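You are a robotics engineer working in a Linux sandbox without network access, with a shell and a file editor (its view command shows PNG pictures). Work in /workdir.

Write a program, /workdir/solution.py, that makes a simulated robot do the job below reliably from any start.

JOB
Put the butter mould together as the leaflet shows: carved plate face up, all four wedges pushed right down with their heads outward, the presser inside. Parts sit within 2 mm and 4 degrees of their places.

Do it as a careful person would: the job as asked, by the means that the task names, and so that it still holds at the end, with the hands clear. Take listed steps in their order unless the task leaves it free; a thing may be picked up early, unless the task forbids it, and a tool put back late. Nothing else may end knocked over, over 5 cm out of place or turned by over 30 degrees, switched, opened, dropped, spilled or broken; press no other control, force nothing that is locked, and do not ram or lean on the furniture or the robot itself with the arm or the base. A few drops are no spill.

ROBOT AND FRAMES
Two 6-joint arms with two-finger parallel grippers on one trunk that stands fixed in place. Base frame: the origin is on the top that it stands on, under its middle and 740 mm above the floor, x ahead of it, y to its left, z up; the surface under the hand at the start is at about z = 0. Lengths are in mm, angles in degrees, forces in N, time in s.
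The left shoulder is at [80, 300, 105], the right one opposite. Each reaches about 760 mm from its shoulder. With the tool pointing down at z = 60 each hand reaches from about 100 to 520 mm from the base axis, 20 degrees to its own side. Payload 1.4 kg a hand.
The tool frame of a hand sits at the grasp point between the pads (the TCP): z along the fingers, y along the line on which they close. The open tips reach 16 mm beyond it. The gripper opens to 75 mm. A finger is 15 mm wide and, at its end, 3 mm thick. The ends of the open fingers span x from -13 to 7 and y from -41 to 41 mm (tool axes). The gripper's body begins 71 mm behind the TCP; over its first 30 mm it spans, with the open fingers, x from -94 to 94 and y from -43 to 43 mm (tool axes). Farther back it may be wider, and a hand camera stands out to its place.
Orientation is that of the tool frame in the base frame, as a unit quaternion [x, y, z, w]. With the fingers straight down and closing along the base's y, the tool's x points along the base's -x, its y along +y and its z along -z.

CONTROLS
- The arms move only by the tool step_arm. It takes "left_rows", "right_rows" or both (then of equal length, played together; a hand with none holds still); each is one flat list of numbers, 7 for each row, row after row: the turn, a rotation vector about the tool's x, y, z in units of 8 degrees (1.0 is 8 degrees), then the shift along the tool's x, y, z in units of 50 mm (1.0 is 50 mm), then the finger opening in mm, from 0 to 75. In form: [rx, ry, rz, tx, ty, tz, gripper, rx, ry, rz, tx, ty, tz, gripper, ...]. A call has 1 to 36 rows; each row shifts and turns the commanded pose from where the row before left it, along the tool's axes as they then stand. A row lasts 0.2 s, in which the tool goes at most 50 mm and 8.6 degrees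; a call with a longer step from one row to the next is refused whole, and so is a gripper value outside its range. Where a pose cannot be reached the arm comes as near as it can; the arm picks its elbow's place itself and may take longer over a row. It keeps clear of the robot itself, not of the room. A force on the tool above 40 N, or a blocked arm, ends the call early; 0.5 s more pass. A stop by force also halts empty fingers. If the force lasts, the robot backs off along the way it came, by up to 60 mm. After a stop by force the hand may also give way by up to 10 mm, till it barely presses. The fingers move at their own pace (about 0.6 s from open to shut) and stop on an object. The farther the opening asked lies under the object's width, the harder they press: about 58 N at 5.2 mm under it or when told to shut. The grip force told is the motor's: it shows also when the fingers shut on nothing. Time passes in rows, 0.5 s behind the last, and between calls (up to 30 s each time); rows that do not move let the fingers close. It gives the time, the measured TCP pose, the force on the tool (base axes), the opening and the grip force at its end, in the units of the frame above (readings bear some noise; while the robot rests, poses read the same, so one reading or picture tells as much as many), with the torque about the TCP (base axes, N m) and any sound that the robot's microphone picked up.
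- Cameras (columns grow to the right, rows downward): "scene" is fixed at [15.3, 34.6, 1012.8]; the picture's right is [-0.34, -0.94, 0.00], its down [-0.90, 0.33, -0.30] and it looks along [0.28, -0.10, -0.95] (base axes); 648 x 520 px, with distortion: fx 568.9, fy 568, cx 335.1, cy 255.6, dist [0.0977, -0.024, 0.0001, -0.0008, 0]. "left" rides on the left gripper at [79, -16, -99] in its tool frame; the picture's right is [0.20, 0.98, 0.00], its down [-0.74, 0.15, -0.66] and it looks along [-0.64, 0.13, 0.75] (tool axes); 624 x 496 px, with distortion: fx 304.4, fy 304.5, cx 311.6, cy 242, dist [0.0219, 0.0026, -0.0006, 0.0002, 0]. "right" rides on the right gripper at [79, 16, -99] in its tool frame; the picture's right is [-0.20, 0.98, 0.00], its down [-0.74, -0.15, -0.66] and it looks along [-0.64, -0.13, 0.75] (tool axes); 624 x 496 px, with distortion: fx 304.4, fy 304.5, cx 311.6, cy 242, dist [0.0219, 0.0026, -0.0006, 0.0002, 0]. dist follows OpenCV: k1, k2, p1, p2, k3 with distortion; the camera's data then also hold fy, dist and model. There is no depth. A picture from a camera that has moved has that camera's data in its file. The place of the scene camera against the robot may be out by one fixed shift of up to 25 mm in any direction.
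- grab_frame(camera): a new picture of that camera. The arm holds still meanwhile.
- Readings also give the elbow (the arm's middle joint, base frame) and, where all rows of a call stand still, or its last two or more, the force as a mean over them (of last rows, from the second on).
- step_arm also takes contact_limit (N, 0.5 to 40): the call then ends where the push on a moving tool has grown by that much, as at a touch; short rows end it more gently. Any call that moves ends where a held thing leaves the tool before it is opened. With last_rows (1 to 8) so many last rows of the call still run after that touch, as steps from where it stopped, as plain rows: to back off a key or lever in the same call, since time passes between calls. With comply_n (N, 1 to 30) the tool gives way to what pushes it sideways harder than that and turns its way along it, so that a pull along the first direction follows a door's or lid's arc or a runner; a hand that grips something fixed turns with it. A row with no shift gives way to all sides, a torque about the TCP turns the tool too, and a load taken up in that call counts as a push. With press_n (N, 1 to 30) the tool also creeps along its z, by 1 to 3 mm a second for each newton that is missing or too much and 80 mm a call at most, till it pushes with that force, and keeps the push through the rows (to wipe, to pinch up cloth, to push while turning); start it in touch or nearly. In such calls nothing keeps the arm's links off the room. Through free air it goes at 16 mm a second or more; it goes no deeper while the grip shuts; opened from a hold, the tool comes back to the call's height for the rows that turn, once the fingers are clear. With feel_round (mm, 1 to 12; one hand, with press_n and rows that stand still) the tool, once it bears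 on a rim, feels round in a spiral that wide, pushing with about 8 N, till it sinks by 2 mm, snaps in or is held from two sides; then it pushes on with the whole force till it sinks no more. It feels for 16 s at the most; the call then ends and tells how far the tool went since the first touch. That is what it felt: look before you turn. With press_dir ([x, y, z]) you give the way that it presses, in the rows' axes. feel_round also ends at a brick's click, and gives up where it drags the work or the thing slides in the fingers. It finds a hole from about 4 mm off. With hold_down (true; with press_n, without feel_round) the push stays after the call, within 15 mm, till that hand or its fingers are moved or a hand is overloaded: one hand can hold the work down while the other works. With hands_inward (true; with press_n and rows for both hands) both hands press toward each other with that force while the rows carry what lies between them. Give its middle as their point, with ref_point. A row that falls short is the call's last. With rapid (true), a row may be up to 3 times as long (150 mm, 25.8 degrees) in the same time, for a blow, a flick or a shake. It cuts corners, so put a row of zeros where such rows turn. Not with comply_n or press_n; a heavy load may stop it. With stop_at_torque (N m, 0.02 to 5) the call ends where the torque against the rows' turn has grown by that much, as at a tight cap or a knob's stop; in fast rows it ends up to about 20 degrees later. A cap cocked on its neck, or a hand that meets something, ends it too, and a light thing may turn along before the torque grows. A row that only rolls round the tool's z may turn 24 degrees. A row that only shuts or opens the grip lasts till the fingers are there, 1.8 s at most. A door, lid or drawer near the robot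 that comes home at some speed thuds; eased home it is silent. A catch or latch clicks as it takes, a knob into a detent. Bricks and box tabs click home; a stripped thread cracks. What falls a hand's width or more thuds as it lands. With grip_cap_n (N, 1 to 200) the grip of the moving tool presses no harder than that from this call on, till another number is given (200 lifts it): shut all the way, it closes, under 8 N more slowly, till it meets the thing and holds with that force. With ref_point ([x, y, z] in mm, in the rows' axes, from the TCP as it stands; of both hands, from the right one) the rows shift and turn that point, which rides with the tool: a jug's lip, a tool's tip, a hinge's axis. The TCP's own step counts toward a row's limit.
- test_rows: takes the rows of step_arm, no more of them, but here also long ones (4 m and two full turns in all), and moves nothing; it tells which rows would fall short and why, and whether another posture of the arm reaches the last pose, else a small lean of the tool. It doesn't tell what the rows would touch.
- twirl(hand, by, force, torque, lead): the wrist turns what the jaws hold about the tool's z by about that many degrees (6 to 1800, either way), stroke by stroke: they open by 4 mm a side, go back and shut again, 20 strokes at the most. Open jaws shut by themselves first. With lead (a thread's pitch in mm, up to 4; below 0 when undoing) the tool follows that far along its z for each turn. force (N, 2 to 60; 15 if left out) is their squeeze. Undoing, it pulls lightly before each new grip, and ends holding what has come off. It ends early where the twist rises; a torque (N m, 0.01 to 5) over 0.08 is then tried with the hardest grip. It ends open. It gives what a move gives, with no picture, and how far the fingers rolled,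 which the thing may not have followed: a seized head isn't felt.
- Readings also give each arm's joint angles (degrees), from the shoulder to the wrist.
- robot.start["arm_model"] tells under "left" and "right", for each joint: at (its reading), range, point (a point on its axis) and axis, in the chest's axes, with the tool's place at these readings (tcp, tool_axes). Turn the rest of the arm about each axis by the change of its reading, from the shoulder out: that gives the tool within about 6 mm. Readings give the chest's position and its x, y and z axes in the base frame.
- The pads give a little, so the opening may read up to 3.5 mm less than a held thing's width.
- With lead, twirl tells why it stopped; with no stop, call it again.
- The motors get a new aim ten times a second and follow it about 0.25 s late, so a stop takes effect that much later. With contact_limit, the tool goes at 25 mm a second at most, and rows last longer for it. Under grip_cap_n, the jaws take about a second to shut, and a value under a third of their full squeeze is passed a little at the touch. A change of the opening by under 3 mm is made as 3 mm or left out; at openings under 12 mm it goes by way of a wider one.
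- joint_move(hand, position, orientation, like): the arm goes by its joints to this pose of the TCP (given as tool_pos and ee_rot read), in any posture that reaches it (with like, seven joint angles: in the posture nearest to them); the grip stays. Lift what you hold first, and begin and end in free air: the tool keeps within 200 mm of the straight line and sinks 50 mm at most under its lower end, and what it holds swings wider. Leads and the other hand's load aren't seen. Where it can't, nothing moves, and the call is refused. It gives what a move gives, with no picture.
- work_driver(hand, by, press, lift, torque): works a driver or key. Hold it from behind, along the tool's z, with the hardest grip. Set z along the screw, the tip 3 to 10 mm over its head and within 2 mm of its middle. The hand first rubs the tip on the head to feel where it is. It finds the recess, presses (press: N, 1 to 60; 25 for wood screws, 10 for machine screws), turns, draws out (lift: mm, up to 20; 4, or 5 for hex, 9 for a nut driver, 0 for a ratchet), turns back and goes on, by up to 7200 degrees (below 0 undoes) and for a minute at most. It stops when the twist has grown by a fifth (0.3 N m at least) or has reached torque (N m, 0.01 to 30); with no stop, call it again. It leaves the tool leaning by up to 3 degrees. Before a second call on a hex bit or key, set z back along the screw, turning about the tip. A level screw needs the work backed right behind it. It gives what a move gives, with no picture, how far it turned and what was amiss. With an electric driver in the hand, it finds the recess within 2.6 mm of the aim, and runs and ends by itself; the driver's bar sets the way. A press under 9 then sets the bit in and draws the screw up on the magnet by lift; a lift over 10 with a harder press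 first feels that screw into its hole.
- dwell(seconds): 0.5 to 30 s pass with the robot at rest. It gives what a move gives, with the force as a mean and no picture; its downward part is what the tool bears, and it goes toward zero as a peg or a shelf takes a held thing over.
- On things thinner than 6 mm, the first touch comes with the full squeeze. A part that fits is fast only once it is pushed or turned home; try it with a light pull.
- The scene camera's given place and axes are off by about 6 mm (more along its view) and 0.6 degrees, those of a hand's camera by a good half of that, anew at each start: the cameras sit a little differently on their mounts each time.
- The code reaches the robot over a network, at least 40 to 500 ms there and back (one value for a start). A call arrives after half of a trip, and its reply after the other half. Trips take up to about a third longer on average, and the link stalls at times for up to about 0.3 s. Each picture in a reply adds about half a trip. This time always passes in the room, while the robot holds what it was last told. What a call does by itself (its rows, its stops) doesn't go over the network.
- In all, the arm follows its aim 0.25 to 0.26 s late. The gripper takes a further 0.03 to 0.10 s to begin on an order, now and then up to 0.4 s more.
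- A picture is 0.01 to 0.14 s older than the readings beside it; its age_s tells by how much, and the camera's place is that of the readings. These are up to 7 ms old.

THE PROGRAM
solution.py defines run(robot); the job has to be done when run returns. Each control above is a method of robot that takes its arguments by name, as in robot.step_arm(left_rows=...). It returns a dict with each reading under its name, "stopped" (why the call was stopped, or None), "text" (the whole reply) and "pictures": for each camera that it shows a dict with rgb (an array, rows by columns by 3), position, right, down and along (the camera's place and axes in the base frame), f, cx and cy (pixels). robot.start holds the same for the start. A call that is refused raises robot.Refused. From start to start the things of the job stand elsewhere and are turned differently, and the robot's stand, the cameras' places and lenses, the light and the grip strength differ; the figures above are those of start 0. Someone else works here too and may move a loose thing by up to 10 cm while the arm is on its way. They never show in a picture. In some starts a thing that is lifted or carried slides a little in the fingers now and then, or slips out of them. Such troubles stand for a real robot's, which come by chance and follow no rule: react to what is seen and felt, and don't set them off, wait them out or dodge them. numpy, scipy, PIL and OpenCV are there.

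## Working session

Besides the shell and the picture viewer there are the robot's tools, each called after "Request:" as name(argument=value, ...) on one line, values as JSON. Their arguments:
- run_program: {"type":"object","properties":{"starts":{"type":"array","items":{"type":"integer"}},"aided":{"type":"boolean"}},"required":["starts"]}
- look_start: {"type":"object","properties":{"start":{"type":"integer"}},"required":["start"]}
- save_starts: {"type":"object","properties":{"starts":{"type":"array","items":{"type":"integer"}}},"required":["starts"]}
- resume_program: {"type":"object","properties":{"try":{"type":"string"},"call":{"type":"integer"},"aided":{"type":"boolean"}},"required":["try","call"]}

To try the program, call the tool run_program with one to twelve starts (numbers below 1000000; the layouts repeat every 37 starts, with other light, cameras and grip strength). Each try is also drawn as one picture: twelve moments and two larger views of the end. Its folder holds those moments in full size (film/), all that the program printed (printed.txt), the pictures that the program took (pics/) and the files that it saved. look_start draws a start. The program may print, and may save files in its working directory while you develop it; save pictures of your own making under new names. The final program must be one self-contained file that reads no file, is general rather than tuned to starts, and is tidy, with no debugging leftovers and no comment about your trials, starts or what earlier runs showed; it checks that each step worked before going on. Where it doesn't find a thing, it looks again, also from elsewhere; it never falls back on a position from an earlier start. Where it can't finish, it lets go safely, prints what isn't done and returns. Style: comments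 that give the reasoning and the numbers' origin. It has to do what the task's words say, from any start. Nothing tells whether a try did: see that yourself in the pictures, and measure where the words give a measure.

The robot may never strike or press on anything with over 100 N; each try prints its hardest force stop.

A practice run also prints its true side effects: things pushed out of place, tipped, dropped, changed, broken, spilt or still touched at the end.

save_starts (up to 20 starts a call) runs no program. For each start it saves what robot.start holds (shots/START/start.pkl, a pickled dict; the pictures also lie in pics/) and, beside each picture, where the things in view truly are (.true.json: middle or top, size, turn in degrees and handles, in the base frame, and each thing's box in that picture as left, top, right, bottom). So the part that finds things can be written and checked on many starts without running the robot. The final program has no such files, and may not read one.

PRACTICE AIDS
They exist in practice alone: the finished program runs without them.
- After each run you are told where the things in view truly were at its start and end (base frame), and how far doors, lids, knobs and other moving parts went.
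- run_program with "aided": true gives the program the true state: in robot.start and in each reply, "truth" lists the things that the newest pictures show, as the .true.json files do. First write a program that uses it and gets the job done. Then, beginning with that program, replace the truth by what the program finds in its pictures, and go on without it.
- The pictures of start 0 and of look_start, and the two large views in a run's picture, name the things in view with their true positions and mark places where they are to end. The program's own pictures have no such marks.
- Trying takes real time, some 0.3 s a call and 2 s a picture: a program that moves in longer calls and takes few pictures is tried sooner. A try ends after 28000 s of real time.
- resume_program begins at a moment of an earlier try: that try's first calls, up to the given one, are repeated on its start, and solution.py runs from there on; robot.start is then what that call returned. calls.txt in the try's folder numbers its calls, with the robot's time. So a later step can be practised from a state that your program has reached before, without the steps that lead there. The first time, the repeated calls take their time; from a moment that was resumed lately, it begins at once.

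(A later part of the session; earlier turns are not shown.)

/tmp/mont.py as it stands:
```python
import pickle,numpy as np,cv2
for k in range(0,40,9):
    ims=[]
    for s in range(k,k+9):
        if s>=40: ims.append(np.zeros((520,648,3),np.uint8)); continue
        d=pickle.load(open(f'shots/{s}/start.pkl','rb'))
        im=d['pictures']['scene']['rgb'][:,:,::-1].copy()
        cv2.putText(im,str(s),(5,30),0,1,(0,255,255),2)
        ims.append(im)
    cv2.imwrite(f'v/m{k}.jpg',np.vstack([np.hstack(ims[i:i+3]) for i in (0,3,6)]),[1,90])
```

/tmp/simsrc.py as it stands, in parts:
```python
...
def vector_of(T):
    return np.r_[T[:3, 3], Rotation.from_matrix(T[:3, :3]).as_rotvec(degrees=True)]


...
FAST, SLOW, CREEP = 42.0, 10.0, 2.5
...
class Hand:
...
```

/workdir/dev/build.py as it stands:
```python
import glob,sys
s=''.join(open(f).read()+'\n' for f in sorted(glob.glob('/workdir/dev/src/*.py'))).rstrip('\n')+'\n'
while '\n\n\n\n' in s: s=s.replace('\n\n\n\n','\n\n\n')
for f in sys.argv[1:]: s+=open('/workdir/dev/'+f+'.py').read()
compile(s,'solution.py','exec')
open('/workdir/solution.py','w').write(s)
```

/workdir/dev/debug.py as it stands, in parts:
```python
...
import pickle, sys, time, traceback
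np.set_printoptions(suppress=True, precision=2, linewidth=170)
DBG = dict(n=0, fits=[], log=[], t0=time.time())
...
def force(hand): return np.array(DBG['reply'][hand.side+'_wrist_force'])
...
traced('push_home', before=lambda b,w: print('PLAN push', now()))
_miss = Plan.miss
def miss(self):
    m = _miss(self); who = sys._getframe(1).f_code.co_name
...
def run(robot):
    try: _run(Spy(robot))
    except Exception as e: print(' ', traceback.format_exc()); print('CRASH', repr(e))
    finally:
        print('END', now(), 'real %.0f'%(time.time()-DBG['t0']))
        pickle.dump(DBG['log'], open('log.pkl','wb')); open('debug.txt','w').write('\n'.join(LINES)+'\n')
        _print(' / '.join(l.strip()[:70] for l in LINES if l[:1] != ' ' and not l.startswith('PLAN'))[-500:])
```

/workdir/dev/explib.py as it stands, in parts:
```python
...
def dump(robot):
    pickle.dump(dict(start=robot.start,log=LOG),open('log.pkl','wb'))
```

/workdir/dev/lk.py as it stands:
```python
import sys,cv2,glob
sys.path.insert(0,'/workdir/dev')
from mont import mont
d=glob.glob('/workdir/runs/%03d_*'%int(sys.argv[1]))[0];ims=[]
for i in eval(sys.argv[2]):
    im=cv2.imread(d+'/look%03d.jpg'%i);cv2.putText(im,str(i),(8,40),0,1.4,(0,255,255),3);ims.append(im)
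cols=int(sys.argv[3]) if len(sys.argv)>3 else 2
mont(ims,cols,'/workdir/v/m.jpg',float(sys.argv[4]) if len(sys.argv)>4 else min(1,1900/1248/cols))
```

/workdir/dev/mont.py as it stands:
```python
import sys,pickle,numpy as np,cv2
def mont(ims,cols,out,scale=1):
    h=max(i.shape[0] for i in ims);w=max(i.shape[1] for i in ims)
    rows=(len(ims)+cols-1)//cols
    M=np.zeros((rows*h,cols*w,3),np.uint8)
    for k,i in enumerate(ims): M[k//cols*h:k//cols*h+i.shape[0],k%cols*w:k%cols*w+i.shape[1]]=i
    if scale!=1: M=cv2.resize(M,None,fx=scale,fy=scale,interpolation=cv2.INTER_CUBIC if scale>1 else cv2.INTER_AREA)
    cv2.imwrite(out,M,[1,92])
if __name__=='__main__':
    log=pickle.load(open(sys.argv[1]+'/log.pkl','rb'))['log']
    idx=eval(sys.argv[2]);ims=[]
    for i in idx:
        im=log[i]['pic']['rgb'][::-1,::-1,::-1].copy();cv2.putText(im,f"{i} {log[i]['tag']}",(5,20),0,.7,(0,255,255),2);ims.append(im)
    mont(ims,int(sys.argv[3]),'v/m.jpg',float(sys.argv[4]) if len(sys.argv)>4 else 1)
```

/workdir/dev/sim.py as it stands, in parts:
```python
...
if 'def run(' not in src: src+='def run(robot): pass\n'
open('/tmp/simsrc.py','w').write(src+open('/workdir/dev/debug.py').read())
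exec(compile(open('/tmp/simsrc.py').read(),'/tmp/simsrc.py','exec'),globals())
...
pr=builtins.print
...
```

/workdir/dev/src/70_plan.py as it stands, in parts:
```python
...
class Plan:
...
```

```bash
cd /workdir/dev; python3 lk.py 14 "[7,18,25,27]" 2 1; cat > /tmp/a.py <<'EOF'
import sys; sys.path.insert(0,'/workdir/dev')
from sim import *
log=pickle.load(open('/workdir/runs/014_start0/log.pkl','rb'))
for n in (23,24,25,26,27):
    L=log[n]; pr(n,L['q'],L['offsets'])
for k,T,h in log[-1]['things']: pr(k,T[:3,3],vector_of(T)[3:],np.linalg.det(T))
EOF
python3 /tmp/a.py; sed -n 50,62p ../runs/014_start0/calls.txt | cut -c1-250
```

```text
23 [-49.99  38.78  59.85  68.83 -10.78 -43.54] [ 0.79  0.59 -0.54  1.55  1.25  4.73]
24 [-49.66  38.59  61.4   66.74 -11.05 -43.57] [ 0.81  0.6  -0.54  1.57  1.24  4.72]
25 [-49.72  39.05  60.35  67.2  -10.59 -43.44] [ 0.85  0.57 -0.52  1.59  1.21  4.7 ]
26 [-49.66  38.89  60.81  67.38 -10.83 -43.63] [ 0.84  0.56 -0.51  1.61  1.21  4.72]
27 [-49.65  42.33  41.15  81.52 -10.72 -43.59] [ 0.83  0.55 -0.5   1.65  1.2   4.75]
board [395.93 -57.46   0.  ] [  0.    0.  -88.9] 1.0
plate [396.58 -58.2   16.01] [ 0.05  0.2  91.03] 1.0000000145438597
side [360.3  -58.36  11.03] [-0.42 -0.51 91.19] 0.9999999999999999
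side [355.09 220.87   7.98] [-0.68 -0.44 76.26] 0.8322901229869526
end [405.28 209.01   8.13] [ 0.09  0.02 76.44] 0.28646916950173434
end [456.   196.74   8.08] [ 0.05  0.01 76.34] 0.9968742139946879
wedge [ 396.7  -285.19    5.83] [  0.24   0.7  -73.47] 1.0594196153450401
wedge [ 407.84 -321.43    5.83] [  0.31   0.91 -72.82] 1.0913744224896376
wedge [ 418.89 -357.48    5.94] [  0.46   0.9  -72.65] 1.0534943155493126
wedge [ 430.07 -393.76    5.94] [  0.29   0.66 -72.55] 1.1702565353312704
presser [ 490.67 -518.2     0.  ] [  -0.     -0.   -155.68] 0.9999999999999999
block [ 415.45 -346.21    0.  ] [  0.     0.   -72.81] 1.0000000000000004
rack [379.83 214.81   0.  ] [  0.     0.   -13.57] 1.0000000000000002
50 105.9 s step_arm
51 106.1 s grab_frame
52 110.1 s step_arm
53 110.3 s grab_frame
54 113.3 s step_arm
55 113.5 s grab_frame
56 116.6 s step_arm
57 116.8 s grab_frame
58 119.7 s step_arm
59 119.9 s grab_frame
60 121.8 s step_arm
61 123.5 s step_arm
62 124.3 s step_arm
```

View /workdir/v/m.jpg

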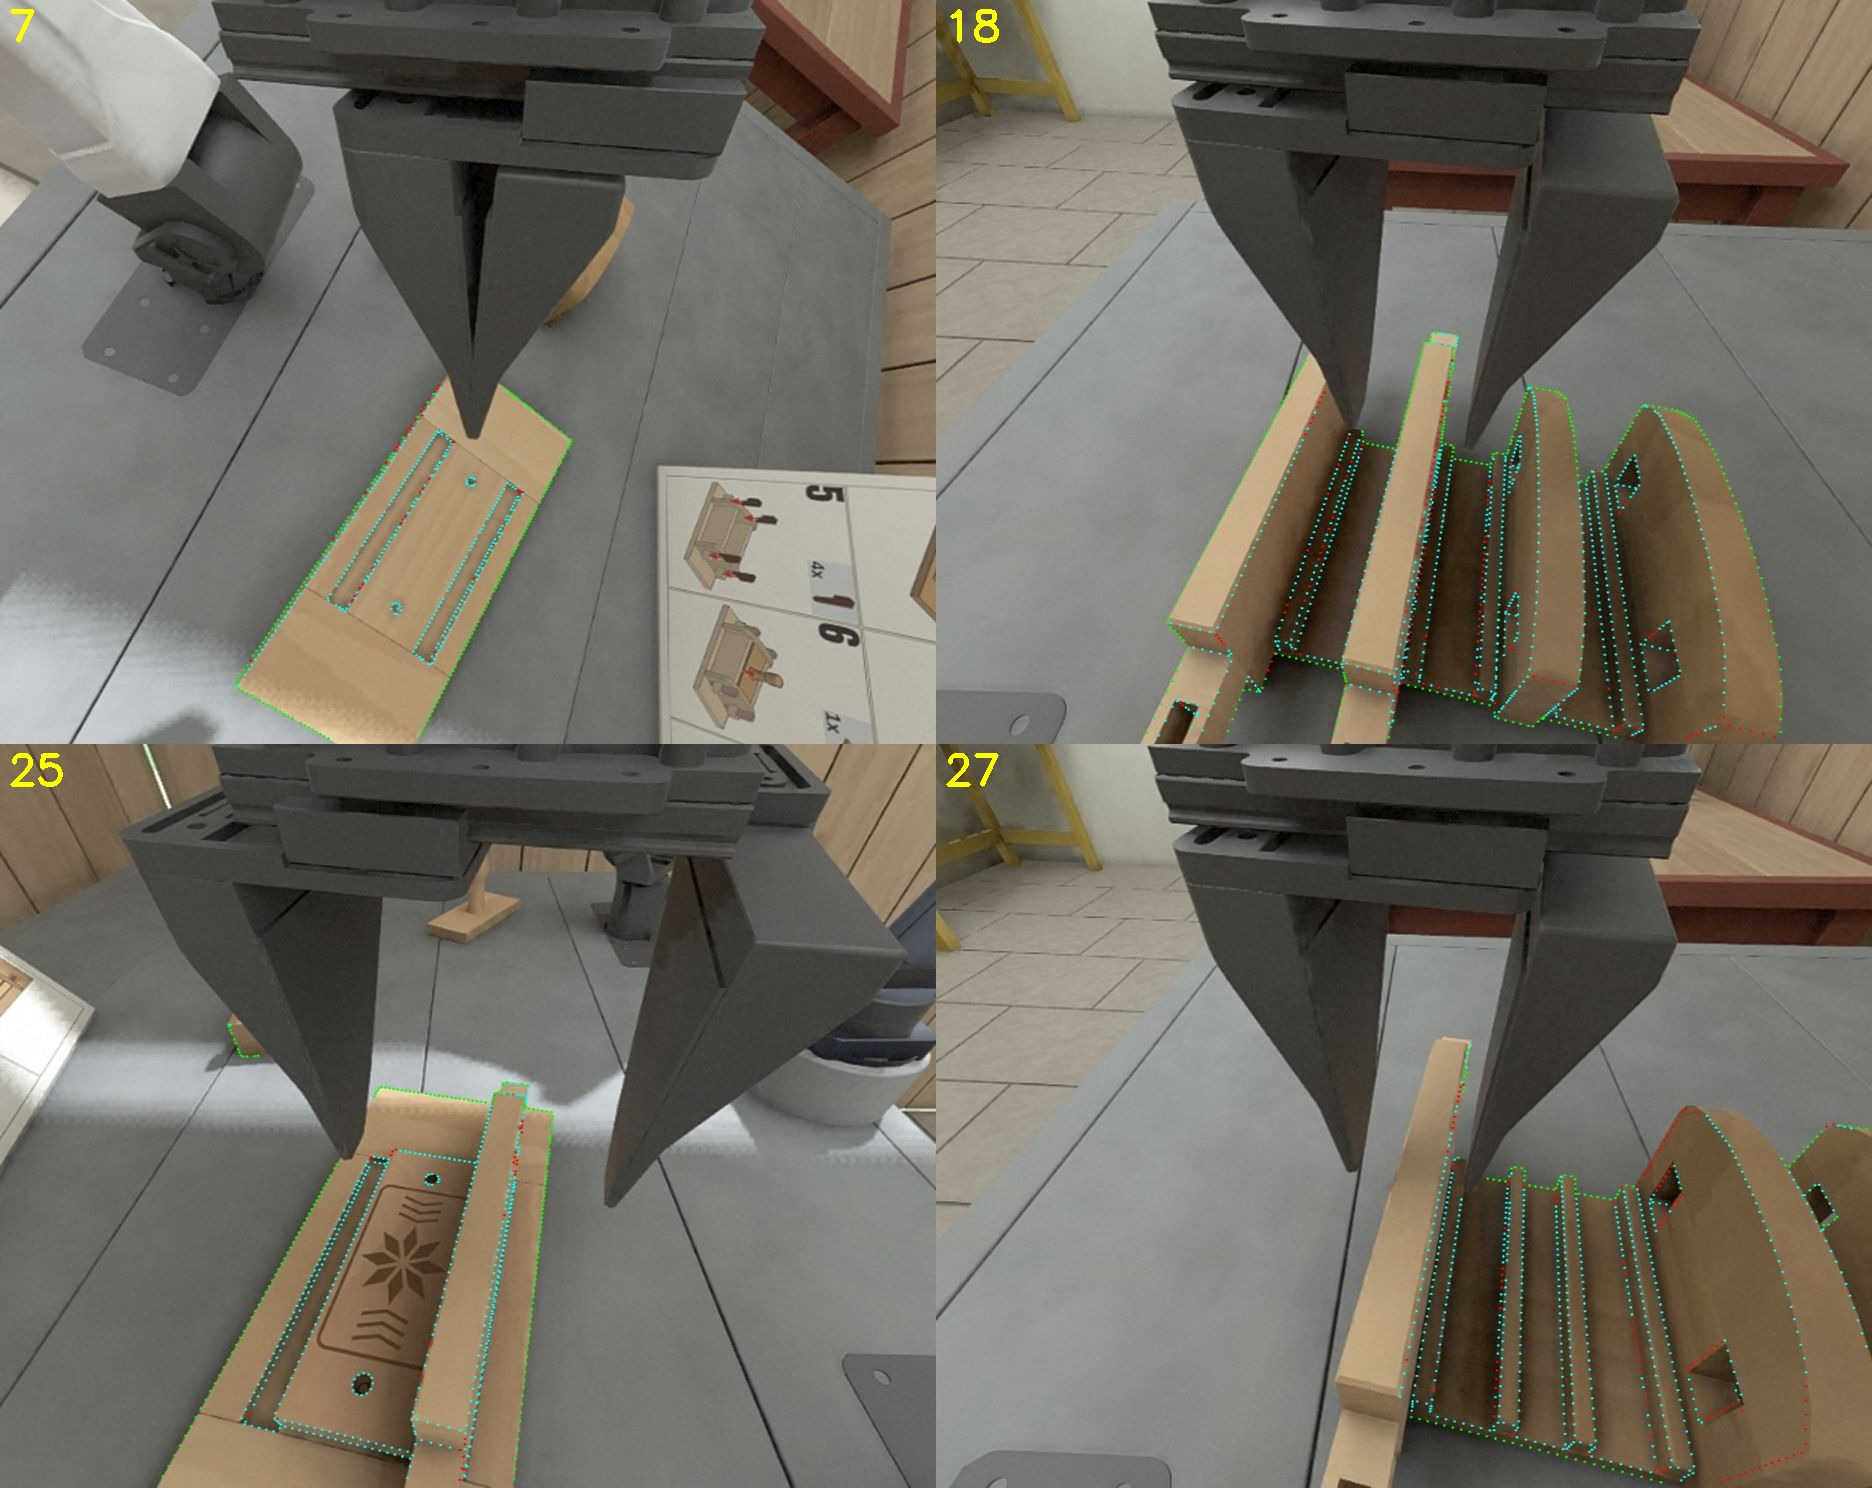

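```bash
cd /workdir/dev; python3 - <<'EOF'
s=open('debug.py').read()
s=s.replace("_miss = Plan.miss\n",'''_follow = Hand.follow
DBG['moves'] = []
def follow(self, path, speed=FAST, shaking=False, settle=False):
    q0, d0 = self.q.copy(), self.droop.copy()
    _follow(self, path, speed, shaking, settle)
    DBG['moves'].append(dict(side=self.side, call=DBG['calls'], q0=q0, want=np.array(path[-1]), droop=d0, aim=self.aim.copy(), q=self.q.copy(), settle=settle, shaking=shaking, speed=speed, load=self.load and self.load.kind, who=sys._getframe(1).f_code.co_name+' '+sys._getframe(2).f_code.co_name, force=force(self)))
Hand.follow = follow
_miss = Plan.miss
''')
s=s.replace("pickle.dump(DBG['log'], open('log.pkl','wb'));","pickle.dump(DBG['log'], open('log.pkl','wb')); pickle.dump(DBG['moves'], open('moves.pkl','wb'));")
s=s.replace("np.set_printoptions","import warnings; warnings.simplefilter('ignore')\nnp.set_printoptions")
open('debug.py','w').write(s)
s=open('lk.py').read()
s=s.replace("glob.glob('/workdir/runs/%03d_*'%int(sys.argv[1]))[0]","glob.glob('/workdir/runs/%03d_start%s'%(int(sys.argv[1].split(':')[0]),(sys.argv[1]+':*').split(':')[1]))[0]")
open('lk.py','w').write(s)
EOF
python3 build.py debug; python3 dry.py 0
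```

```text
END c197 t248 real 6
t 248.19999999999445
```

Request:
run_program(starts=[0,2,4,9], aided=true)

```text
start 0: the program ran to its end; ended at 665 s after 388 calls; force stops 0; side effects: none; picture: runs/015_start0/film.png
truly, at the start (base frame, mm): mould board middle [394.0, -61.0, 12.0], turned -89.0 degrees; carved plate middle [241.0, -296.0, 6.0], turned -157.0 degrees; mould side middle [305.0, 231.0, 43.0], turned -104.0 degrees; arched mould end middle [406.0, 205.0, 46.0], turned -14.0 degrees; wedge middle [396.0, -298.0, 43.0], turned -73.0 degrees; wedge middle [407.0, -335.0, 43.0], turned -73.0 degrees; mould side middle [356.0, 218.0, 43.0], turned -104.0 degrees; arched mould end middle [457.0, 192.0, 46.0], turned -14.0 degrees; wedge middle [418.0, -371.0, 43.0], turned -73.0 degrees; wedge middle [429.0, -408.0, 43.0], turned -73.0 degrees; butter presser middle [484.0, -521.0, 42.0], turned -156.0 degrees; wedge block middle [411.0, -350.0, 15.0], turned -73.0 degrees; drying rack middle [381.0, 212.0, 10.0], turned -14.0 degrees; butter mould leaflet middle [670.0, -96.0, 133.0], turned -92.0 degrees
truly, at the end (base frame, mm): mould board middle [395.0, -61.0, 12.0], turned -89.0 degrees; carved plate middle [395.0, -61.0, 22.0], turned -89.0 degrees; mould side middle [358.0, -61.0, 46.0], turned -90.0 degrees; arched mould end middle [396.0, -138.0, 54.0], turned -90.0 degrees; wedge middle [432.0, -155.0, 57.0], turned -89.0 degrees; wedge middle [359.0, -156.0, 57.0], turned -90.0 degrees; mould side middle [431.0, -60.0, 46.0], turned 91.0 degrees; arched mould end middle [394.0, 18.0, 54.0], turned -90.0 degrees; wedge middle [357.0, 34.0, 57.0], turned 90.0 degrees; wedge middle [431.0, 35.0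, 57.0], turned 91.0 degrees; butter presser middle [396.0, -60.0, 69.0], turned -90.0 degrees; wedge block middle [411.0, -350.0, 15.0], turned -73.0 degrees; drying rack middle [381.0, 212.0, 10.0], turned -14.0 degrees
wedge 3.0 z 36.7 / circle wedge 4.0 z 36.8 / circle wedge 5.0 z 36.8 / circle wedge 6.0 z 36.6 / SETBACK c168 t316 the wedge does not go in / circle wedge 3.0 z 18.9 / circle presser 3.0 z 2.7 / circle presser 4.0 z 2.7 / circle presser 5.0 z 2.8 / circle presser 6.0 z 2.7 / SETBACK c344 t587 the presser does not go in / circle presser 3.0 z 2.7 / circle presser 4.0 z 3.2 / circle presser 5.0 z 3.0 / circle presser 6.0 z 3.1 / SETBACK c365 t628 the presser does not go in / END c388 t665 real 725

start 2: the program ran to its end; ended at 1128 s after 548 calls; force stops 0; side effects: mould lid is still touched; picture: runs/015_start2/film.png
truly, at the start (base frame, mm): mould board middle [294.0, 173.0, 12.0], turned 78.0 degrees; carved plate middle [320.0, -100.0, 6.0], turned -93.0 degrees; mould side middle [171.0, 472.0, 43.0], turned -99.0 degrees; arched mould end middle [274.0, 456.0, 46.0], turned -9.0 degrees; wedge middle [433.0, -57.0, 43.0], turned -82.0 degrees; wedge middle [438.0, -95.0, 43.0], turned -82.0 degrees; mould side middle [223.0, 464.0, 43.0], turned -99.0 degrees; arched mould end middle [325.0, 448.0, 46.0], turned -9.0 degrees; wedge middle [443.0, -132.0, 43.0], turned -82.0 degrees; wedge middle [448.0, -170.0, 43.0], turned -82.0 degrees; butter presser middle [255.0, -327.0, 42.0], turned -121.0 degrees; drying rack middle [248.0, 460.0, 10.0], turned -9.0 degrees; wedge block middle [440.0, -110.0, 15.0], turned -82.0 degrees
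truly, at the end (base frame, mm): mould board middle [295.0, 174.0, 12.0], turned 78.0 degrees; carved plate middle [295.0, 174.0, 22.0], turned -102.0 degrees; mould side middle [330.0, 167.0, 46.0], turned 78.0 degrees; arched mould end middle [311.0, 251.0, 54.0], turned -102.0 degrees; wedge middle [279.0, 275.0, 57.0], turned 78.0 degrees; wedge middle [351.0, 260.0, 57.0], turned 78.0 degrees; mould side middle [259.0, 182.0, 46.0], turned 78.0 degrees; arched mould end middle [278.0, 99.0, 54.0], turned -102.0 degrees; wedge middle [310.0, 74.0, 57.0], turned -102.0 degrees; wedge middle [239.0, 89.0, 57.0], turned -102.0 degrees; butter presser middle [189.0, -390.0, 221.0], turned 154.0 degrees; drying rack middle [248.0, 460.0, 10.0], turned -9.0 degrees; wedge block middle [440.0, -109.0, 15.0], turned -80.0 degrees
r 3.0 z 9.4 / circle presser 3.0 z 3.2 / circle presser 4.0 z 3.6 / circle presser 5.0 z 4.0 / circle presser 6.0 z 3.9 / SETBACK c514 t1049 the presser does not go in / circle presser 3.0 z 55.6 / circle presser 4.0 z 54.0 / circle presser 3.0 z 25.5 / circle presser 3.0 z 8.9 / circle presser 3.0 z 3.2 / circle presser 4.0 z 4.0 / circle presser 5.0 z 4.3 / circle presser 6.0 z 4.0 / SETBACK c543 t1115 the presser does not go in / Not done: the presser does not go in / END c548 t1128 real 1435

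start 4: the program ran to its end; ended at 240 s after 118 calls; force stops 1, the hardest at 40 N; side effects: none; picture: runs/015_start4/film.png
truly, at the start (base frame, mm): mould board middle [309.0, -60.0, 12.0], turned -29.0 degrees; carved plate middle [362.0, -331.0, 6.0], turned -110.0 degrees; mould side middle [289.0, 263.0, 43.0], turned -93.0 degrees; arched mould end middle [393.0, 256.0, 46.0], turned -3.0 degrees; wedge middle [457.0, -273.0, 43.0], turned -76.0 degrees; wedge middle [466.0, -310.0, 43.0], turned -76.0 degrees; mould side middle [341.0, 260.0, 43.0], turned -93.0 degrees; arched mould end middle [444.0, 253.0, 46.0], turned -3.0 degrees; wedge middle [475.0, -347.0, 43.0], turned -76.0 degrees; wedge middle [484.0, -384.0, 43.0], turned -76.0 degrees; butter presser middle [332.0, -494.0, 42.0], turned 171.0 degrees; drying rack middle [367.0, 258.0, 10.0], turned -3.0 degrees; wedge block middle [470.0, -325.0, 15.0], turned -76.0 degrees; butter mould leaflet middle [643.0, -90.0, 133.0], turned -91.0 degrees
truly, at the end (base frame, mm): mould board middle [309.0, -60.0, 12.0], turned -29.0 degrees; carved plate middle [354.0, -276.0, 6.0], turned -118.0 degrees; mould side middle [289.0, 263.0, 43.0], turned -93.0 degrees; arched mould end middle [393.0, 256.0, 46.0], turned -3.0 degrees; wedge middle [457.0, -273.0, 43.0], turned -76.0 degrees; wedge middle [466.0, -310.0, 43.0], turned -76.0 degrees; mould side middle [341.0, 260.0, 43.0], turned -93.0 degrees; arched mould end middle [444.0, 253.0, 46.0], turned -3.0 degrees; wedge middle [475.0, -347.0, 43.0], turned -76.0 degrees; wedge middle [484.0, -384.0, 43.0], turned -76.0 degrees; butter presser middle [332.0, -494.0, 42.0], turned 171.0 degrees;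 drying rack middle [367.0, 258.0, 10.0], turned -3.0 degrees; wedge block middle [470.0, -325.0, 15.0], turned -76.0 degrees
ingers missed the plate / SETBACK c39 t100 the fingers missed the plate / SETBACK c50 t120 the fingers missed the plate / SETBACK c61 t139 the fingers missed the plate / SETBACK c72 t158 the fingers missed the plate / SETBACK c82 t175 stopped in row 1 (right hand): the force on the tool  / SETBACK c93 t193 the fingers missed the plate / SETBACK c104 t212 the fingers missed the plate / SETBACK c115 t232 the fingers missed the plate / Not done: the fingers missed the plate / END c118 t240 real 227

start 9: the program ran to its end; ended at 438 s after 260 calls; force stops 0; side effects: mould end1 is still touched; picture: runs/015_start9/film.png
truly, at the start (base frame, mm): mould board middle [294.0, 143.0, 12.0], turned 26.0 degrees; carved plate middle [193.0, -85.0, 6.0], turned 152.0 degrees; mould side middle [236.0, 419.0, 43.0], turned -90.0 degrees; arched mould end middle [340.0, 419.0, 46.0], turned 0.0 degrees; wedge middle [417.0, -45.0, 43.0], turned -68.0 degrees; wedge middle [431.0, -80.0, 43.0], turned -68.0 degrees; mould side middle [288.0, 419.0, 43.0], turned -90.0 degrees; arched mould end middle [392.0, 419.0, 46.0], turned 0.0 degrees; wedge middle [445.0, -115.0, 43.0], turned -68.0 degrees; wedge middle [459.0, -150.0, 43.0], turned -68.0 degrees; butter presser middle [307.0, -282.0, 42.0], turned 155.0 degrees; drying rack middle [314.0, 419.0, 10.0], turned 0.0 degrees; wedge block middle [437.0, -94.0, 15.0], turned -68.0 degrees
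truly, at the end (base frame, mm): mould board middle [294.0, 143.0, 12.0], turned 26.0 degrees; carved plate middle [294.0, 143.0, 22.0], turned -154.0 degrees; mould side middle [278.0, 176.0, 46.0], turned -154.0 degrees; arched mould end middle [340.0, 419.0, 46.0], turned 0.0 degrees; wedge middle [417.0, -45.0, 43.0], turned -68.0 degrees; wedge middle [431.0, -80.0, 43.0], turned -68.0 degrees; mould side middle [310.0, 111.0, 46.0], turned -154.0 degrees; arched mould end middle [196.0, 414.0, 230.0], turned -54.0 degrees; wedge middle [445.0, -115.0, 43.0], turned -68.0 degrees; wedge middle [459.0, -150.0, 43.0], turned -68.0 degrees; butter presser middle [307.0, -282.0, 42.0], turned 155.0 degrees; drying rack middle [314.0, 419.0, 10.0], turned 0.0 degrees
e end does not slide on / SETBACK c133 t234 the end does not slide on / SETBACK c147 t256 the end does not slide on / SETBACK c159 t274 the end does not slide on / SETBACK c177 t304 the end does not slide on / SETBACK c193 t330 the end does not slide on / SETBACK c209 t354 the end does not slide on / SETBACK c221 t372 the end does not slide on / SETBACK c241 t404 the end does not slide on / SETBACK c255 t427 the end does not slide on / Not done: the end does not slide on / END c260 t438 real 528
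```

```bash
cd /workdir/runs; grep -v "^  look\|^   places\|^   carved\|IDENT" 015_start0/debug.txt | cut -c1-150 | sed -n '22,200p' | grep -v "grasped\|lifted" | head -150
```

```text
  brought c84 t169 [-0.66 -0.83 -0.2  -0.23 -0.2  -0.28] inhand [ 1.13 -0.33  1.12  0.34 -0.05  0.12]
    lower_in [-0.66  0.17  8.8  -0.23 -0.2  -0.28]
    lower_in [ 1.   -0.56  3.8  -0.19 -0.18 -0.13]
    lower_in [ 1.12 -0.58  1.18  0.07 -0.29 -0.15]
  down c86 t173 [ 1.12 -0.58  1.18  0.07 -0.29 -0.15] [-0.7  1.2  1.5]
    release [ 0.42 -0.17  0.16  0.6  -0.23  0.21]
PLAN c91 t178 end left lean 10 width 14 from [454.38 197.63   8.12] to board [-77.   0.  16.] cost 2.0
  brought c109 t212 [ 0.4  -0.22 -0.48  0.13  0.09  0.04] inhand [ 0.1  -0.02  0.98 -0.33  0.38  0.02]
    slide_on [-44.6   -0.22   1.52   0.13   0.09   0.04]
    slide_on [-28.3   -0.45   1.38  -0.11  -0.2   -0.14]
    slide_on [-0.94 -0.48  1.58  0.02  0.44  0.11]
  down c113 t220 [-0.94 -0.48  1.58  0.02  0.44  0.11] [-1.   1.6 -2.7]
    release [-0.6  -1.1   1.09 -0.05 -0.2   0.08]
PLAN c118 t225 end right lean 45 width 14 from [403.58 209.23   8.16] to board [77.  0. 16.] cost 7.5
  brought c135 t257 [-0.51  0.72 -0.62  0.09  0.09  0.22] inhand [ 2.46 -0.07  2.36 -0.49  0.6   0.45]
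    slide_on [44.49  0.72  1.38  0.09  0.09  0.22]
    slide_on [28.64 -0.69  0.34 -0.15 -0.18 -0.14]
    slide_on [ 0.78  0.23 -0.03  0.07 -0.31 -0.17]
  down c139 t264 [ 0.78  0.23 -0.03  0.07 -0.31 -0.17] [-1.  -1.7  0.9]
    release [ 0.25 -0.36  0.32 -0.35 -0.   -0.24]
PLAN c144 t270 wedge right lean 0 width 7 from [ 409.   -320.12    5.99] to board [ 84.  -36.5  20.4] cost 2.3
  brought c162 t298 [-0.49 -0.6  -0.74 -0.2   0.07  0.23] inhand [-1.18 -0.27  1.79  0.13  0.18  0.06]
    lower_in [ 2.51 -0.6  41.26 -0.2   0.07  0.23]
    lower_in [ 2.55  0.7  37.74  0.34  0.1  -0.09]
    lower_in [ 2.54  1.53 36.69  0.75  0.19 -0.25]
circle wedge 3.0 z 36.7
  circled [ 2.56  1.21 36.82  0.66  0.59 -0.33] [-0.3 -1.4  0.4]
    lower_in [ 2.56  1.21 36.82  0.66  0.59 -0.33]
circle wedge 4.0 z 36.8
  circled [ 2.55  1.77 36.83  0.81  0.59 -0.01] [-0.3 -0.2  1.5]
    lower_in [ 2.55  1.77 36.83  0.81  0.59 -0.01]
circle wedge 5.0 z 36.8
  circled [ 2.64  1.18 36.62  0.82  0.43 -0.01] [-0.9 -1.4  1.8]
    lower_in [ 2.64  1.18 36.62  0.82  0.43 -0.01]
circle wedge 6.0 z 36.6
  circled [ 2.35  0.09 34.15  0.26  0.34 -0.09] [-2.4 -0.9 -0.9]
    lower_in [ 2.35  0.09 34.15  0.26  0.34 -0.09]
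SETBACK c168 t316 the wedge does not go in
PLAN c172 t321 wedge right lean 0 width 5.9 from [ 368.3  -143.1   120.04] to board [ 84.  -36.5  20.4] cost 1.5
  brought c180 t332 [ 0.06  0.83 -0.69 -0.01 -0.2   0.06] inhand [-0.11 -0.05  0.04 -0.06 -0.02  0.05]
    lower_in [ 3.06  0.83 41.31 -0.01 -0.2   0.06]
    lower_in [ 2.67  0.36 36.48  0.01 -0.02 -0.07]
    lower_in [ 3.16 -0.03 29.69  0.01 -0.02 -0.07]
    lower_in [ 2.54 -0.76 18.86 -0.14 -0.18 -0.23]
circle wedge 3.0 z 18.9
  circled [ 2.53 -0.6  15.4   0.09  0.07  0.09] [-0.6  0.2 -0.5]
    lower_in [ 2.53 -0.6  15.4   0.09  0.07  0.09]
  down c184 t339 [ 2.53 -0.6  15.4   0.09  0.07  0.09] [-0.6  0.2 -0.5]
    release [ 0.13  0.66  1.48 -0.14 -0.07  0.42]
PLAN c189 t344 wedge right lean 20 width 7 from [ 420.03 -355.4     5.67] to board [-84.  -36.5  20.4] cost 2.9
  brought c207 t373 [ 0.87 -0.14 -0.02 -0.12  0.11  0.09] inhand [-0.   -0.1   1.14 -0.06 -0.6   0.14]
    lower_in [-2.13 -0.14 41.98 -0.12  0.11  0.09]
    lower_in [-3.27  0.05 34.83 -0.1   0.04  0.12]
    lower_in [-3.08  0.09 26.06 -0.22 -0.05 -0.11]
    lower_in [-3.03 -0.48 18.43 -0.09  0.21  0.2 ]
  down c210 t378 [-3.03 -0.48 18.43 -0.09  0.21  0.2 ] [-0.2  0.   0.4]
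    release [-0.18 -0.06 -0.41 -0.13 -0.14  0.1 ]
PLAN c215 t383 wedge right lean 10 width 7 from [ 397.89 -283.79    6.04] to board [84.  36.5 20.4] cost 4.9
  brought c231 t407 [ 0.49 -0.44 -0.38 -0.27 -0.12  0.1 ] inhand [-0.42  0.18  0.3   0.25  0.03  0.16]
    lower_in [ 3.49 -0.44 41.62 -0.27 -0.12  0.1 ]
    lower_in [ 2.92  0.31 34.62 -0.16 -0.03  0.05]
    lower_in [ 1.99 -0.07 27.23  0.11 -0.11  0.26]
    lower_in [ 2.57  0.69 16.12 -0.   -0.18 -0.13]
  down c234 t412 [ 2.57  0.69 16.12 -0.   -0.18 -0.13] [2.  0.6 1.1]
    release [ 0.04  0.4  -1.61 -0.14 -0.58  0.54]
PLAN c239 t417 wedge right lean 35 width 7 from [ 430.67 -392.61    5.65] to board [-84.   36.5  20.4] cost 5.4
  brought c259 t453 [ 0.62  0.14 -3.49 -0.35  0.01  0.07] inhand [0.45 0.1  0.5  0.29 0.22 0.3 ]
    lower_in [-2.38  0.14 38.51 -0.35  0.01  0.07]
    lower_in [-1.74 -0.43 34.41  0.03 -0.23 -0.17]
    lower_in [-2.07 -0.76 28.9  -0.02 -0.13 -0.06]
    lower_in [-1.18  0.24 16.81  0.18 -0.13  0.04]
  down c262 t457 [-1.18  0.24 16.81  0.18 -0.13  0.04] [2.2 0.8 0.6]
    release [-0.14 -0.19  0.24  0.14  0.03  0.03]
PLAN push c267 t462
    push_home [ 1.61  0.84  0.04  0.53 -0.72  0.75]
    push_home [ 1.76  0.85  0.12  0.61 -0.88  0.98]
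PLAN push c279 t480
    push_home [ 1.2   0.73  0.27  0.09 -0.51  0.52]
    push_home [ 1.4   0.67  0.27  0.21 -0.74  0.57]
PLAN push c291 t495
    push_home [-1.81  0.57 -0.12  0.5   1.31  0.79]
    push_home [-2.07  0.55  0.06  0.49  1.46  0.55]
PLAN push c304 t515
    push_home [-1.2   1.03 -0.23  1.05  0.39  0.18]
    push_home [-1.68  1.2  -0.01  1.29  0.86  0.11]
PLAN c316 t529 presser right lean 25 width 28 from [ 491.78 -516.26    0.  ] to board [ 0.  0. 27.] cost 2.8
  brought c333 t560 [ 0.84 -0.61 -0.51 -0.38  0.05  0.04] inhand [0.91 0.15 1.12 0.22 0.08 0.2 ]
    lower_in [ 0.84 -0.61 68.49 -0.38  0.05  0.04]
    lower_in [ 0.76 -0.63 62.54 -0.03 -0.03  0.04]
    lower_in [-0.24 -0.25 57.25  0.09  0.26  0.07]
    lower_in [ 0.97 -0.48 50.85 -0.02 -0.06  0.14]
    lower_in [ 0.41 -0.46 34.17  0.03  0.12  0.06]
    lower_in [ 0.03 -0.42 19.48  0.11  0.    0.18]
    lower_in [ 0.5   0.39  7.28  0.32  0.   -0.01]
    lower_in [-0.2   0.52  2.7   0.71  0.3   0.02]
circle presser 3.0 z 2.7
  circled [-0.07  0.25  2.71  0.66  0.42 -0.06] [-2.2 -2.4 -1.4]
    lower_in [-0.07  0.25  2.71  0.66  0.42 -0.06]
circle presser 4.0 z 2.7
  circled [ 0.34  1.91  2.81  0.86  0.51 -0.08] [-0.1  1.   0.4]
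    lower_in [ 0.34  1.91  2.81  0.86  0.51 -0.08]
circle presser 5.0 z 2.8
  circled [-0.57  1.64  2.7   0.65  0.76  0.14] [-0.2 -1.  -1.3]
    lower_in [-0.57  1.64  2.7   0.65  0.76  0.14]
circle presser 6.0 z 2.7
  circled [-0.44  1.17  3.01  0.6   0.88  0.07] [-1.4 -1.   0.6]
    lower_in [-0.44  1.17  3.01  0.6   0.88  0.07]
SETBACK c344 t587 the presser does not go in
PLAN c348 t594 presser right lean 25 width 26.2 from [395.63 -55.67 118.63] to board [ 0.  0. 27.] cost 0.6
  brought c354 t601 [-0.53 -0.36  0.64  0.08  0.16  0.16] inhand [-0.38 -0.02  0.08 -0.04  1.77 -0.03]
    lower_in [-0.53 -0.36 69.64  0.08  0.16  0.16]
    lower_in [ 1.22 -0.4  61.8  -0.11 -0.3  -0.16]
    lower_in [-0.12  0.55 54.72 -0.02  0.1  -0.06]
    lower_in [ 0.79  0.76 49.22 -0.1  -0.06 -0.12]
    lower_in [ 0.79  1.25 34.62 -0.21 -0.08 -0.21]
    lower_in [ 1.04  0.96 21.74 -0.01  0.01 -0.23]
    lower_in [ 0.8   0.18  4.64 -0.02  0.1  -0.06]
    lower_in [ 0.28  1.29  2.65  0.43  0.18 -0.13]
circle presser 3.0 z 2.7
  circled [-1.22  0.72  3.18  0.37  0.94 -0.16] [-1.8 -1.3 -1.1]
    lower_in [-1.22  0.72  3.18  0.37  0.94 -0.16]
circle presser 4.0 z 3.2
  circled [-0.78  1.33  2.97  0.47  0.77  0.17] [-1.1 -0.5 -0.7]
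    lower_in [-0.78  1.33  2.97  0.47  0.77  0.17]
circle presser 5.0 z 3.0
  circled [-0.71  1.06  3.06  0.19  0.8   0.07] [-1.5 -1.1 -1.4]
    lower_in [-0.71  1.06  3.06  0.19  0.8   0.07]
circle presser 6.0 z 3.1
  circled [-0.85  1.36  3.07  0.42  0.9   0.09] [-1.1 -0.3 -0.7]
    lower_in [-0.85  1.36  3.07  0.42  0.9   0.09]
SETBACK c365 t628 the presser does not go in
PLAN c369 t636 presser right lean 27 width 26.2 from [394.81 -55.52 115.5 ] to board [ 0.  0. 27.] cost 0.5
  brought c375 t643 [ 0.49 -0.14 -1.05 -0.2  -0.13 -0.01] inhand [ 0.11  0.03  0.16  0.01  1.02 -0.19]
    lower_in [ 0.49 -0.14 67.95 -0.2  -0.13 -0.01]
    lower_in [-0.63 -0.2  62.99 -0.07  0.09 -0.01]
    lower_in [-0.41 -0.97 57.2  -0.06  0.06  0.09]
    lower_in [ 0.26  0.34 49.01  0.09  0.    0.05]
    lower_in [ 0.16  0.1  35.6  -0.12 -0.09  0.07]
    lower_in [-1.01  0.55 21.82  0.27 -0.06  0.16]
    lower_in [-0.1   0.34  7.12  0.31 -0.17  0.14]
    lower_in [-0.85  1.6   2.14  0.65  0.25  0.09]
  down c382 t655 [-0.85  1.6   2.14  0.65  0.25  0.09] [ 1.6 -0.4  2.5]
    release [-0.1   1.53  1.84  0.47  0.35  0.17]
END c388 t665 real 725
```

```bash
cd /workdir/runs; cut -c1-260 015_start4/debug.txt | grep -v "places\|carved" | head -30; echo; grep -v "^  look\|^   places\|^   carved\|IDENT" 015_start9/debug.txt | cut -c1-150 | sed -n '24,62p'
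```

```text
  look 0 r call 5 (0.0s) 
  IDENT 1 r call 5 (2.1s) REJ pre 222/0.89 | pre 221/0.90 | REJ wed 43/0.12 wed 60/0.32 wed 60/0.07 wed 57/0.02 blo 161/0.50 | REJ wed 54/0.07 wed 54/0.04 wed 55/0.11 wed 51/0.10 blo 165/0.47 | REJ pla 181/0.83 | REJ pla 182/0.84 | REJ pre 183/0.26 | REJ pre 1
  look 2 r call 7 (0.0s) pre 238/0.85
  IDENT 3 r call 7 (1.9s) wed 56/0.93 wed 50/0.92 wed 51/0.90 wed 12/0.67 blo 153/0.99 | REJ wed 5/0.60 wed 50/0.68 wed 52/0.69 wed 51/0.67 blo 149/0.77 | REJ pla 190/0.61 | REJ pla 189/0.62 | REJ wed 32/0.41 wed 28/0.36 wed 36/0.25 wed 26/0.23 blo 142/0.16 | 
  look 4 r call 9 (0.1s) wed 59/0.85 wed 58/0.90 wed 57/0.89 wed 53/0.89 blo 144/0.95 pre 214/0.91
  IDENT 5 r call 9 (1.2s) REJ pla 180/0.98 | pla 181/0.98
  look 6 r call 11 (0.1s) pla 182/0.96 wed 5/0.60 blo 71/0.96 pre 11/1.00
  IDENT 7 r call 11 (2.3s) REJ boa 456/0.91 | boa 456/0.92 | REJ sid 186/0.17 sid 225/0.09 end 154/0.18 end 170/0.06 rac 398/0.18 | REJ sid 213/0.25 sid 242/0.17 end 157/0.10 end 101/0.14 rac 444/0.15 | REJ sid 202/0.09 sid 163/0.09 end 131/0.13 end 135/0.07 r
  look 8 l call 14 (0.0s) 
  IDENT 9 l call 14 (2.2s) REJ sid 246/0.23 sid 218/0.17 end 159/0.27 end 164/0.23 rac 413/0.31 | REJ sid 236/0.15 sid 179/0.26 end 157/0.38 end 188/0.49 rac 344/0.53 | REJ sid 254/0.23 sid 250/0.06 end 160/0.22 end 116/0.12 rac 454/0.10 | REJ sid 204/0.10 sid
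  look 10 l call 16 (0.0s) boa 36/0.97
  look 11 l call 18 (0.0s) 
  IDENT 12 l call 18 (2.1s) sid 247/0.93 sid 182/0.99 end 161/0.92 end 152/0.91 rac 307/0.82 | REJ sid 233/0.15 sid 243/0.18 end 139/0.46 end 145/0.39 rac 308/0.44 | REJ sid 147/0.14 sid 194/0.21 end 147/0.23 end 153/0.22 rac 299/0.16 | REJ sid 234/0.14 sid 18
PLAN c18 t58 plate right lean 0 width 56 from [ 357.06 -336.1     0.  ] to board [ 0.  0. 16.] cost 0.8
  look 13 r call 21 (0.5s) boa 163/0.92 pla 143/0.89 wed 29/0.90 wed 25/0.76 wed 66/0.89 wed 85/0.88 blo 162/0.98
  look 14 r call 23 (0.7s) REJ pla 159/0.00 wed 1/1.00 wed 89/0.94 wed 76/0.89 blo 126/1.00 | wed 1/1.00 wed 90/0.94 wed 76/0.91 blo 126/1.00 | REJ pla 160/0.00 | REJ pla 169/0.06
  look 15 r call 25 (0.8s) REJ pla 164/0.02 wed 77/0.94 wed 30/0.97 blo 76/1.00 | wed 77/0.94 wed 30/0.97 blo 76/1.00 | REJ pla 166/0.02 | REJ pla 176/0.08
SETBACK c28 t82 the fingers missed the plate
PLAN c30 t85 plate right lean 0 width 56 from [ 356.55 -336.21    0.  ] to board [ 0.  0. 16.] cost 0.8
  look 16 r call 32 (0.7s) REJ boa 159/0.95 pla 130/0.04 wed 37/0.95 wed 28/0.71 wed 74/0.96 wed 86/0.88 blo 163/0.99 | boa 158/0.95 wed 37/0.95 wed 28/0.71 wed 74/0.96 wed 86/0.87 blo 161/0.99 | REJ pla 129/0.04 | REJ pla 131/0.07
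  look 17 r call 34 (0.7s) REJ pla 154/0.05 wed 79/0.95 wed 62/0.97 blo 111/1.00 | wed 79/0.95 wed 62/0.97 blo 111/1.00 | REJ pla 154/0.06 | REJ pla 154/0.06
  look 18 r call 36 (0.5s) REJ pla 161/0.04 wed 76/0.97 wed 30/0.90 blo 78/1.00 | wed 76/0.97 wed 31/0.90 blo 78/1.00 | REJ pla 162/0.04 | REJ pla 163/0.06
SETBACK c39 t100 the fingers missed the plate
PLAN c41 t104 plate right lean 0 width 56 from [ 356.36 -336.39    0.  ] to board [ 0.  0. 16.] cost 0.8
  look 19 r call 43 (0.8s) REJ boa 150/0.95 pla 130/0.05 wed 44/0.95 wed 18/0.78 wed 71/0.96 wed 83/0.94 blo 163/0.99 | boa 150/0.95 wed 45/0.98 wed 17/0.82 wed 71/0.96 wed 83/0.94 blo 163/0.99 | REJ pla 130/0.04 | REJ pla 129/0.09
  look 20 r call 45 (0.8s) REJ pla 161/0.05 wed 75/0.92 wed 53/0.98 blo 98/0.99 | wed 75/0.92 wed 54/0.98 blo 98/0.99 | REJ pla 162/0.06 | REJ pla 159/0.06
  look 21 r call 47 (0.8s) REJ pla 167/0.05 wed 74/0.93 wed 29/0.90 blo 75/1.00 | wed 74/0.93 wed 29/0.90 blo 75/1.00 | REJ pla 167/0.04 | REJ pla 162/0.06
SETBACK c50 t120 the fingers missed the plate
PLAN c52 t123 plate right lean 0 width 56 from [ 356.21 -336.52    0.  ] to board [ 0.  0. 16.] cost 0.8
  look 22 r call 54 (0.8s) REJ boa 142/0.98 pla 131/0.01 wed 39/0.97 wed 19/0.89 wed 76/0.96 wed 89/0.90 blo 159/1.00 | boa 142/0.98 wed 38/1.00 wed 19/0.89 wed 75/0.95 wed 89/0.90 blo 159/1.00 | REJ pla 128/0.02 | REJ pla 141/0.28

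    lower_in [0.46 0.73 3.89 0.03 0.18 0.04]
    lower_in [ 0.34  0.69  0.09  0.02  0.17 -0.11]
  down c86 t156 [ 0.34  0.69  0.09  0.02  0.17 -0.11] [ 0.8 -0.6  2.5]
    release [-0.21  0.05 -0.07 -0.14  0.11  0.25]
PLAN c91 t161 end left lean 5 width 14 from [380.48 425.51   7.97] to board [77.  0. 16.] cost 1.1
  grasped gap 13.3 err [0.88 0.   2.31 0.   0.02 0.  ]
  lifted c101 t174 err [ 0.82  0.19  1.94 -0.16 -0.16  0.2 ]
  brought c107 t188 [ 0.41  0.25  0.87 -0.08 -0.02  0.19] inhand [ 0.93  0.1   1.56 -0.13 -0.02  0.18]
    slide_on [45.41  0.25  2.87 -0.08 -0.02  0.19]
    slide_on [33.73 -0.81  1.8  -0.36 -0.99  0.18]
    slide_on [ 3.64 -1.4   2.33 -0.55 -1.66  0.09]
    slide_on [ 2.97 -1.46  2.68 -0.4  -1.06  0.16]
    slide_on [ 1.52 -1.44  3.04 -0.23 -1.44  0.37]
SETBACK c115 t202 the end does not slide on
PLAN c119 t210 end left lean 5 width 13.3 from [175.21  94.36 119.44] to board [77.  0. 16.] cost 0.4
  brought c125 t218 [-0.22 -0.24  0.36 -0.05 -0.06  0.11] inhand [-0.01  0.02 -0.01 -0.   -0.   -0.02]
    slide_on [44.78 -0.24  2.36 -0.05 -0.06  0.11]
    slide_on [35.16 -1.43  2.37 -0.45 -1.45  0.19]
    slide_on [10.51 -1.26  2.15 -0.42 -2.13  0.66]
    slide_on [ 6.98 -1.36  2.57 -0.24 -1.8   0.59]
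    slide_on [ 3.35 -1.41  2.79 -0.2  -2.19  0.59]
SETBACK c133 t234 the end does not slide on
PLAN c137 t242 end left lean 5 width 13.3 from [177.22  98.15 118.75] to board [77.  0. 16.] cost 0.4
  brought c145 t253 [ 0.09 -0.26  0.18 -0.23  0.04  0.27] inhand [-0.08 -0.    0.01 -0.01  0.02  0.03]
    slide_on [45.09 -0.26  2.18 -0.23  0.04  0.27]
    slide_on [37.78 -1.34  2.77 -0.14 -2.03 -0.08]
SETBACK c147 t256 the end does not slide on
PLAN c151 t263 end left lean 5 width 13.3 from [175.62  93.79 115.57] to board [77.  0. 16.] cost 0.4
  brought c157 t271 [ 0.47 -0.91  0.61 -0.06  0.16 -0.17] inhand [-0.04  0.01  0.   -0.02  0.03 -0.02]
    slide_on [45.47 -0.91  2.61 -0.06  0.16 -0.17]
    slide_on [36.93 -1.56  2.54 -0.48 -1.64  0.43]
SETBACK c159 t274 the end does not slide on
PLAN c163 t281 end left lean 5 width 13.3 from [177.55  92.45 120.64] to board [77.  0. 16.] cost 0.4
  brought c169 t289 [ 0.68 -0.28  0.28 -0.05 -0.09 -0.11] inhand [-0.03 -0.   -0.02  0.02  0.04 -0.  ]
    slide_on [45.68 -0.28  2.28 -0.05 -0.09 -0.11]
    slide_on [33.78 -1.26  2.29 -0.3  -1.41  0.43]
    slide_on [ 9.   -1.36  2.22 -0.44 -2.47  0.56]
    slide_on [ 7.85 -1.39  2.48 -0.25 -2.18  0.61]
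    slide_on [ 4.37 -1.43  2.66 -0.19 -2.36  0.49]
```

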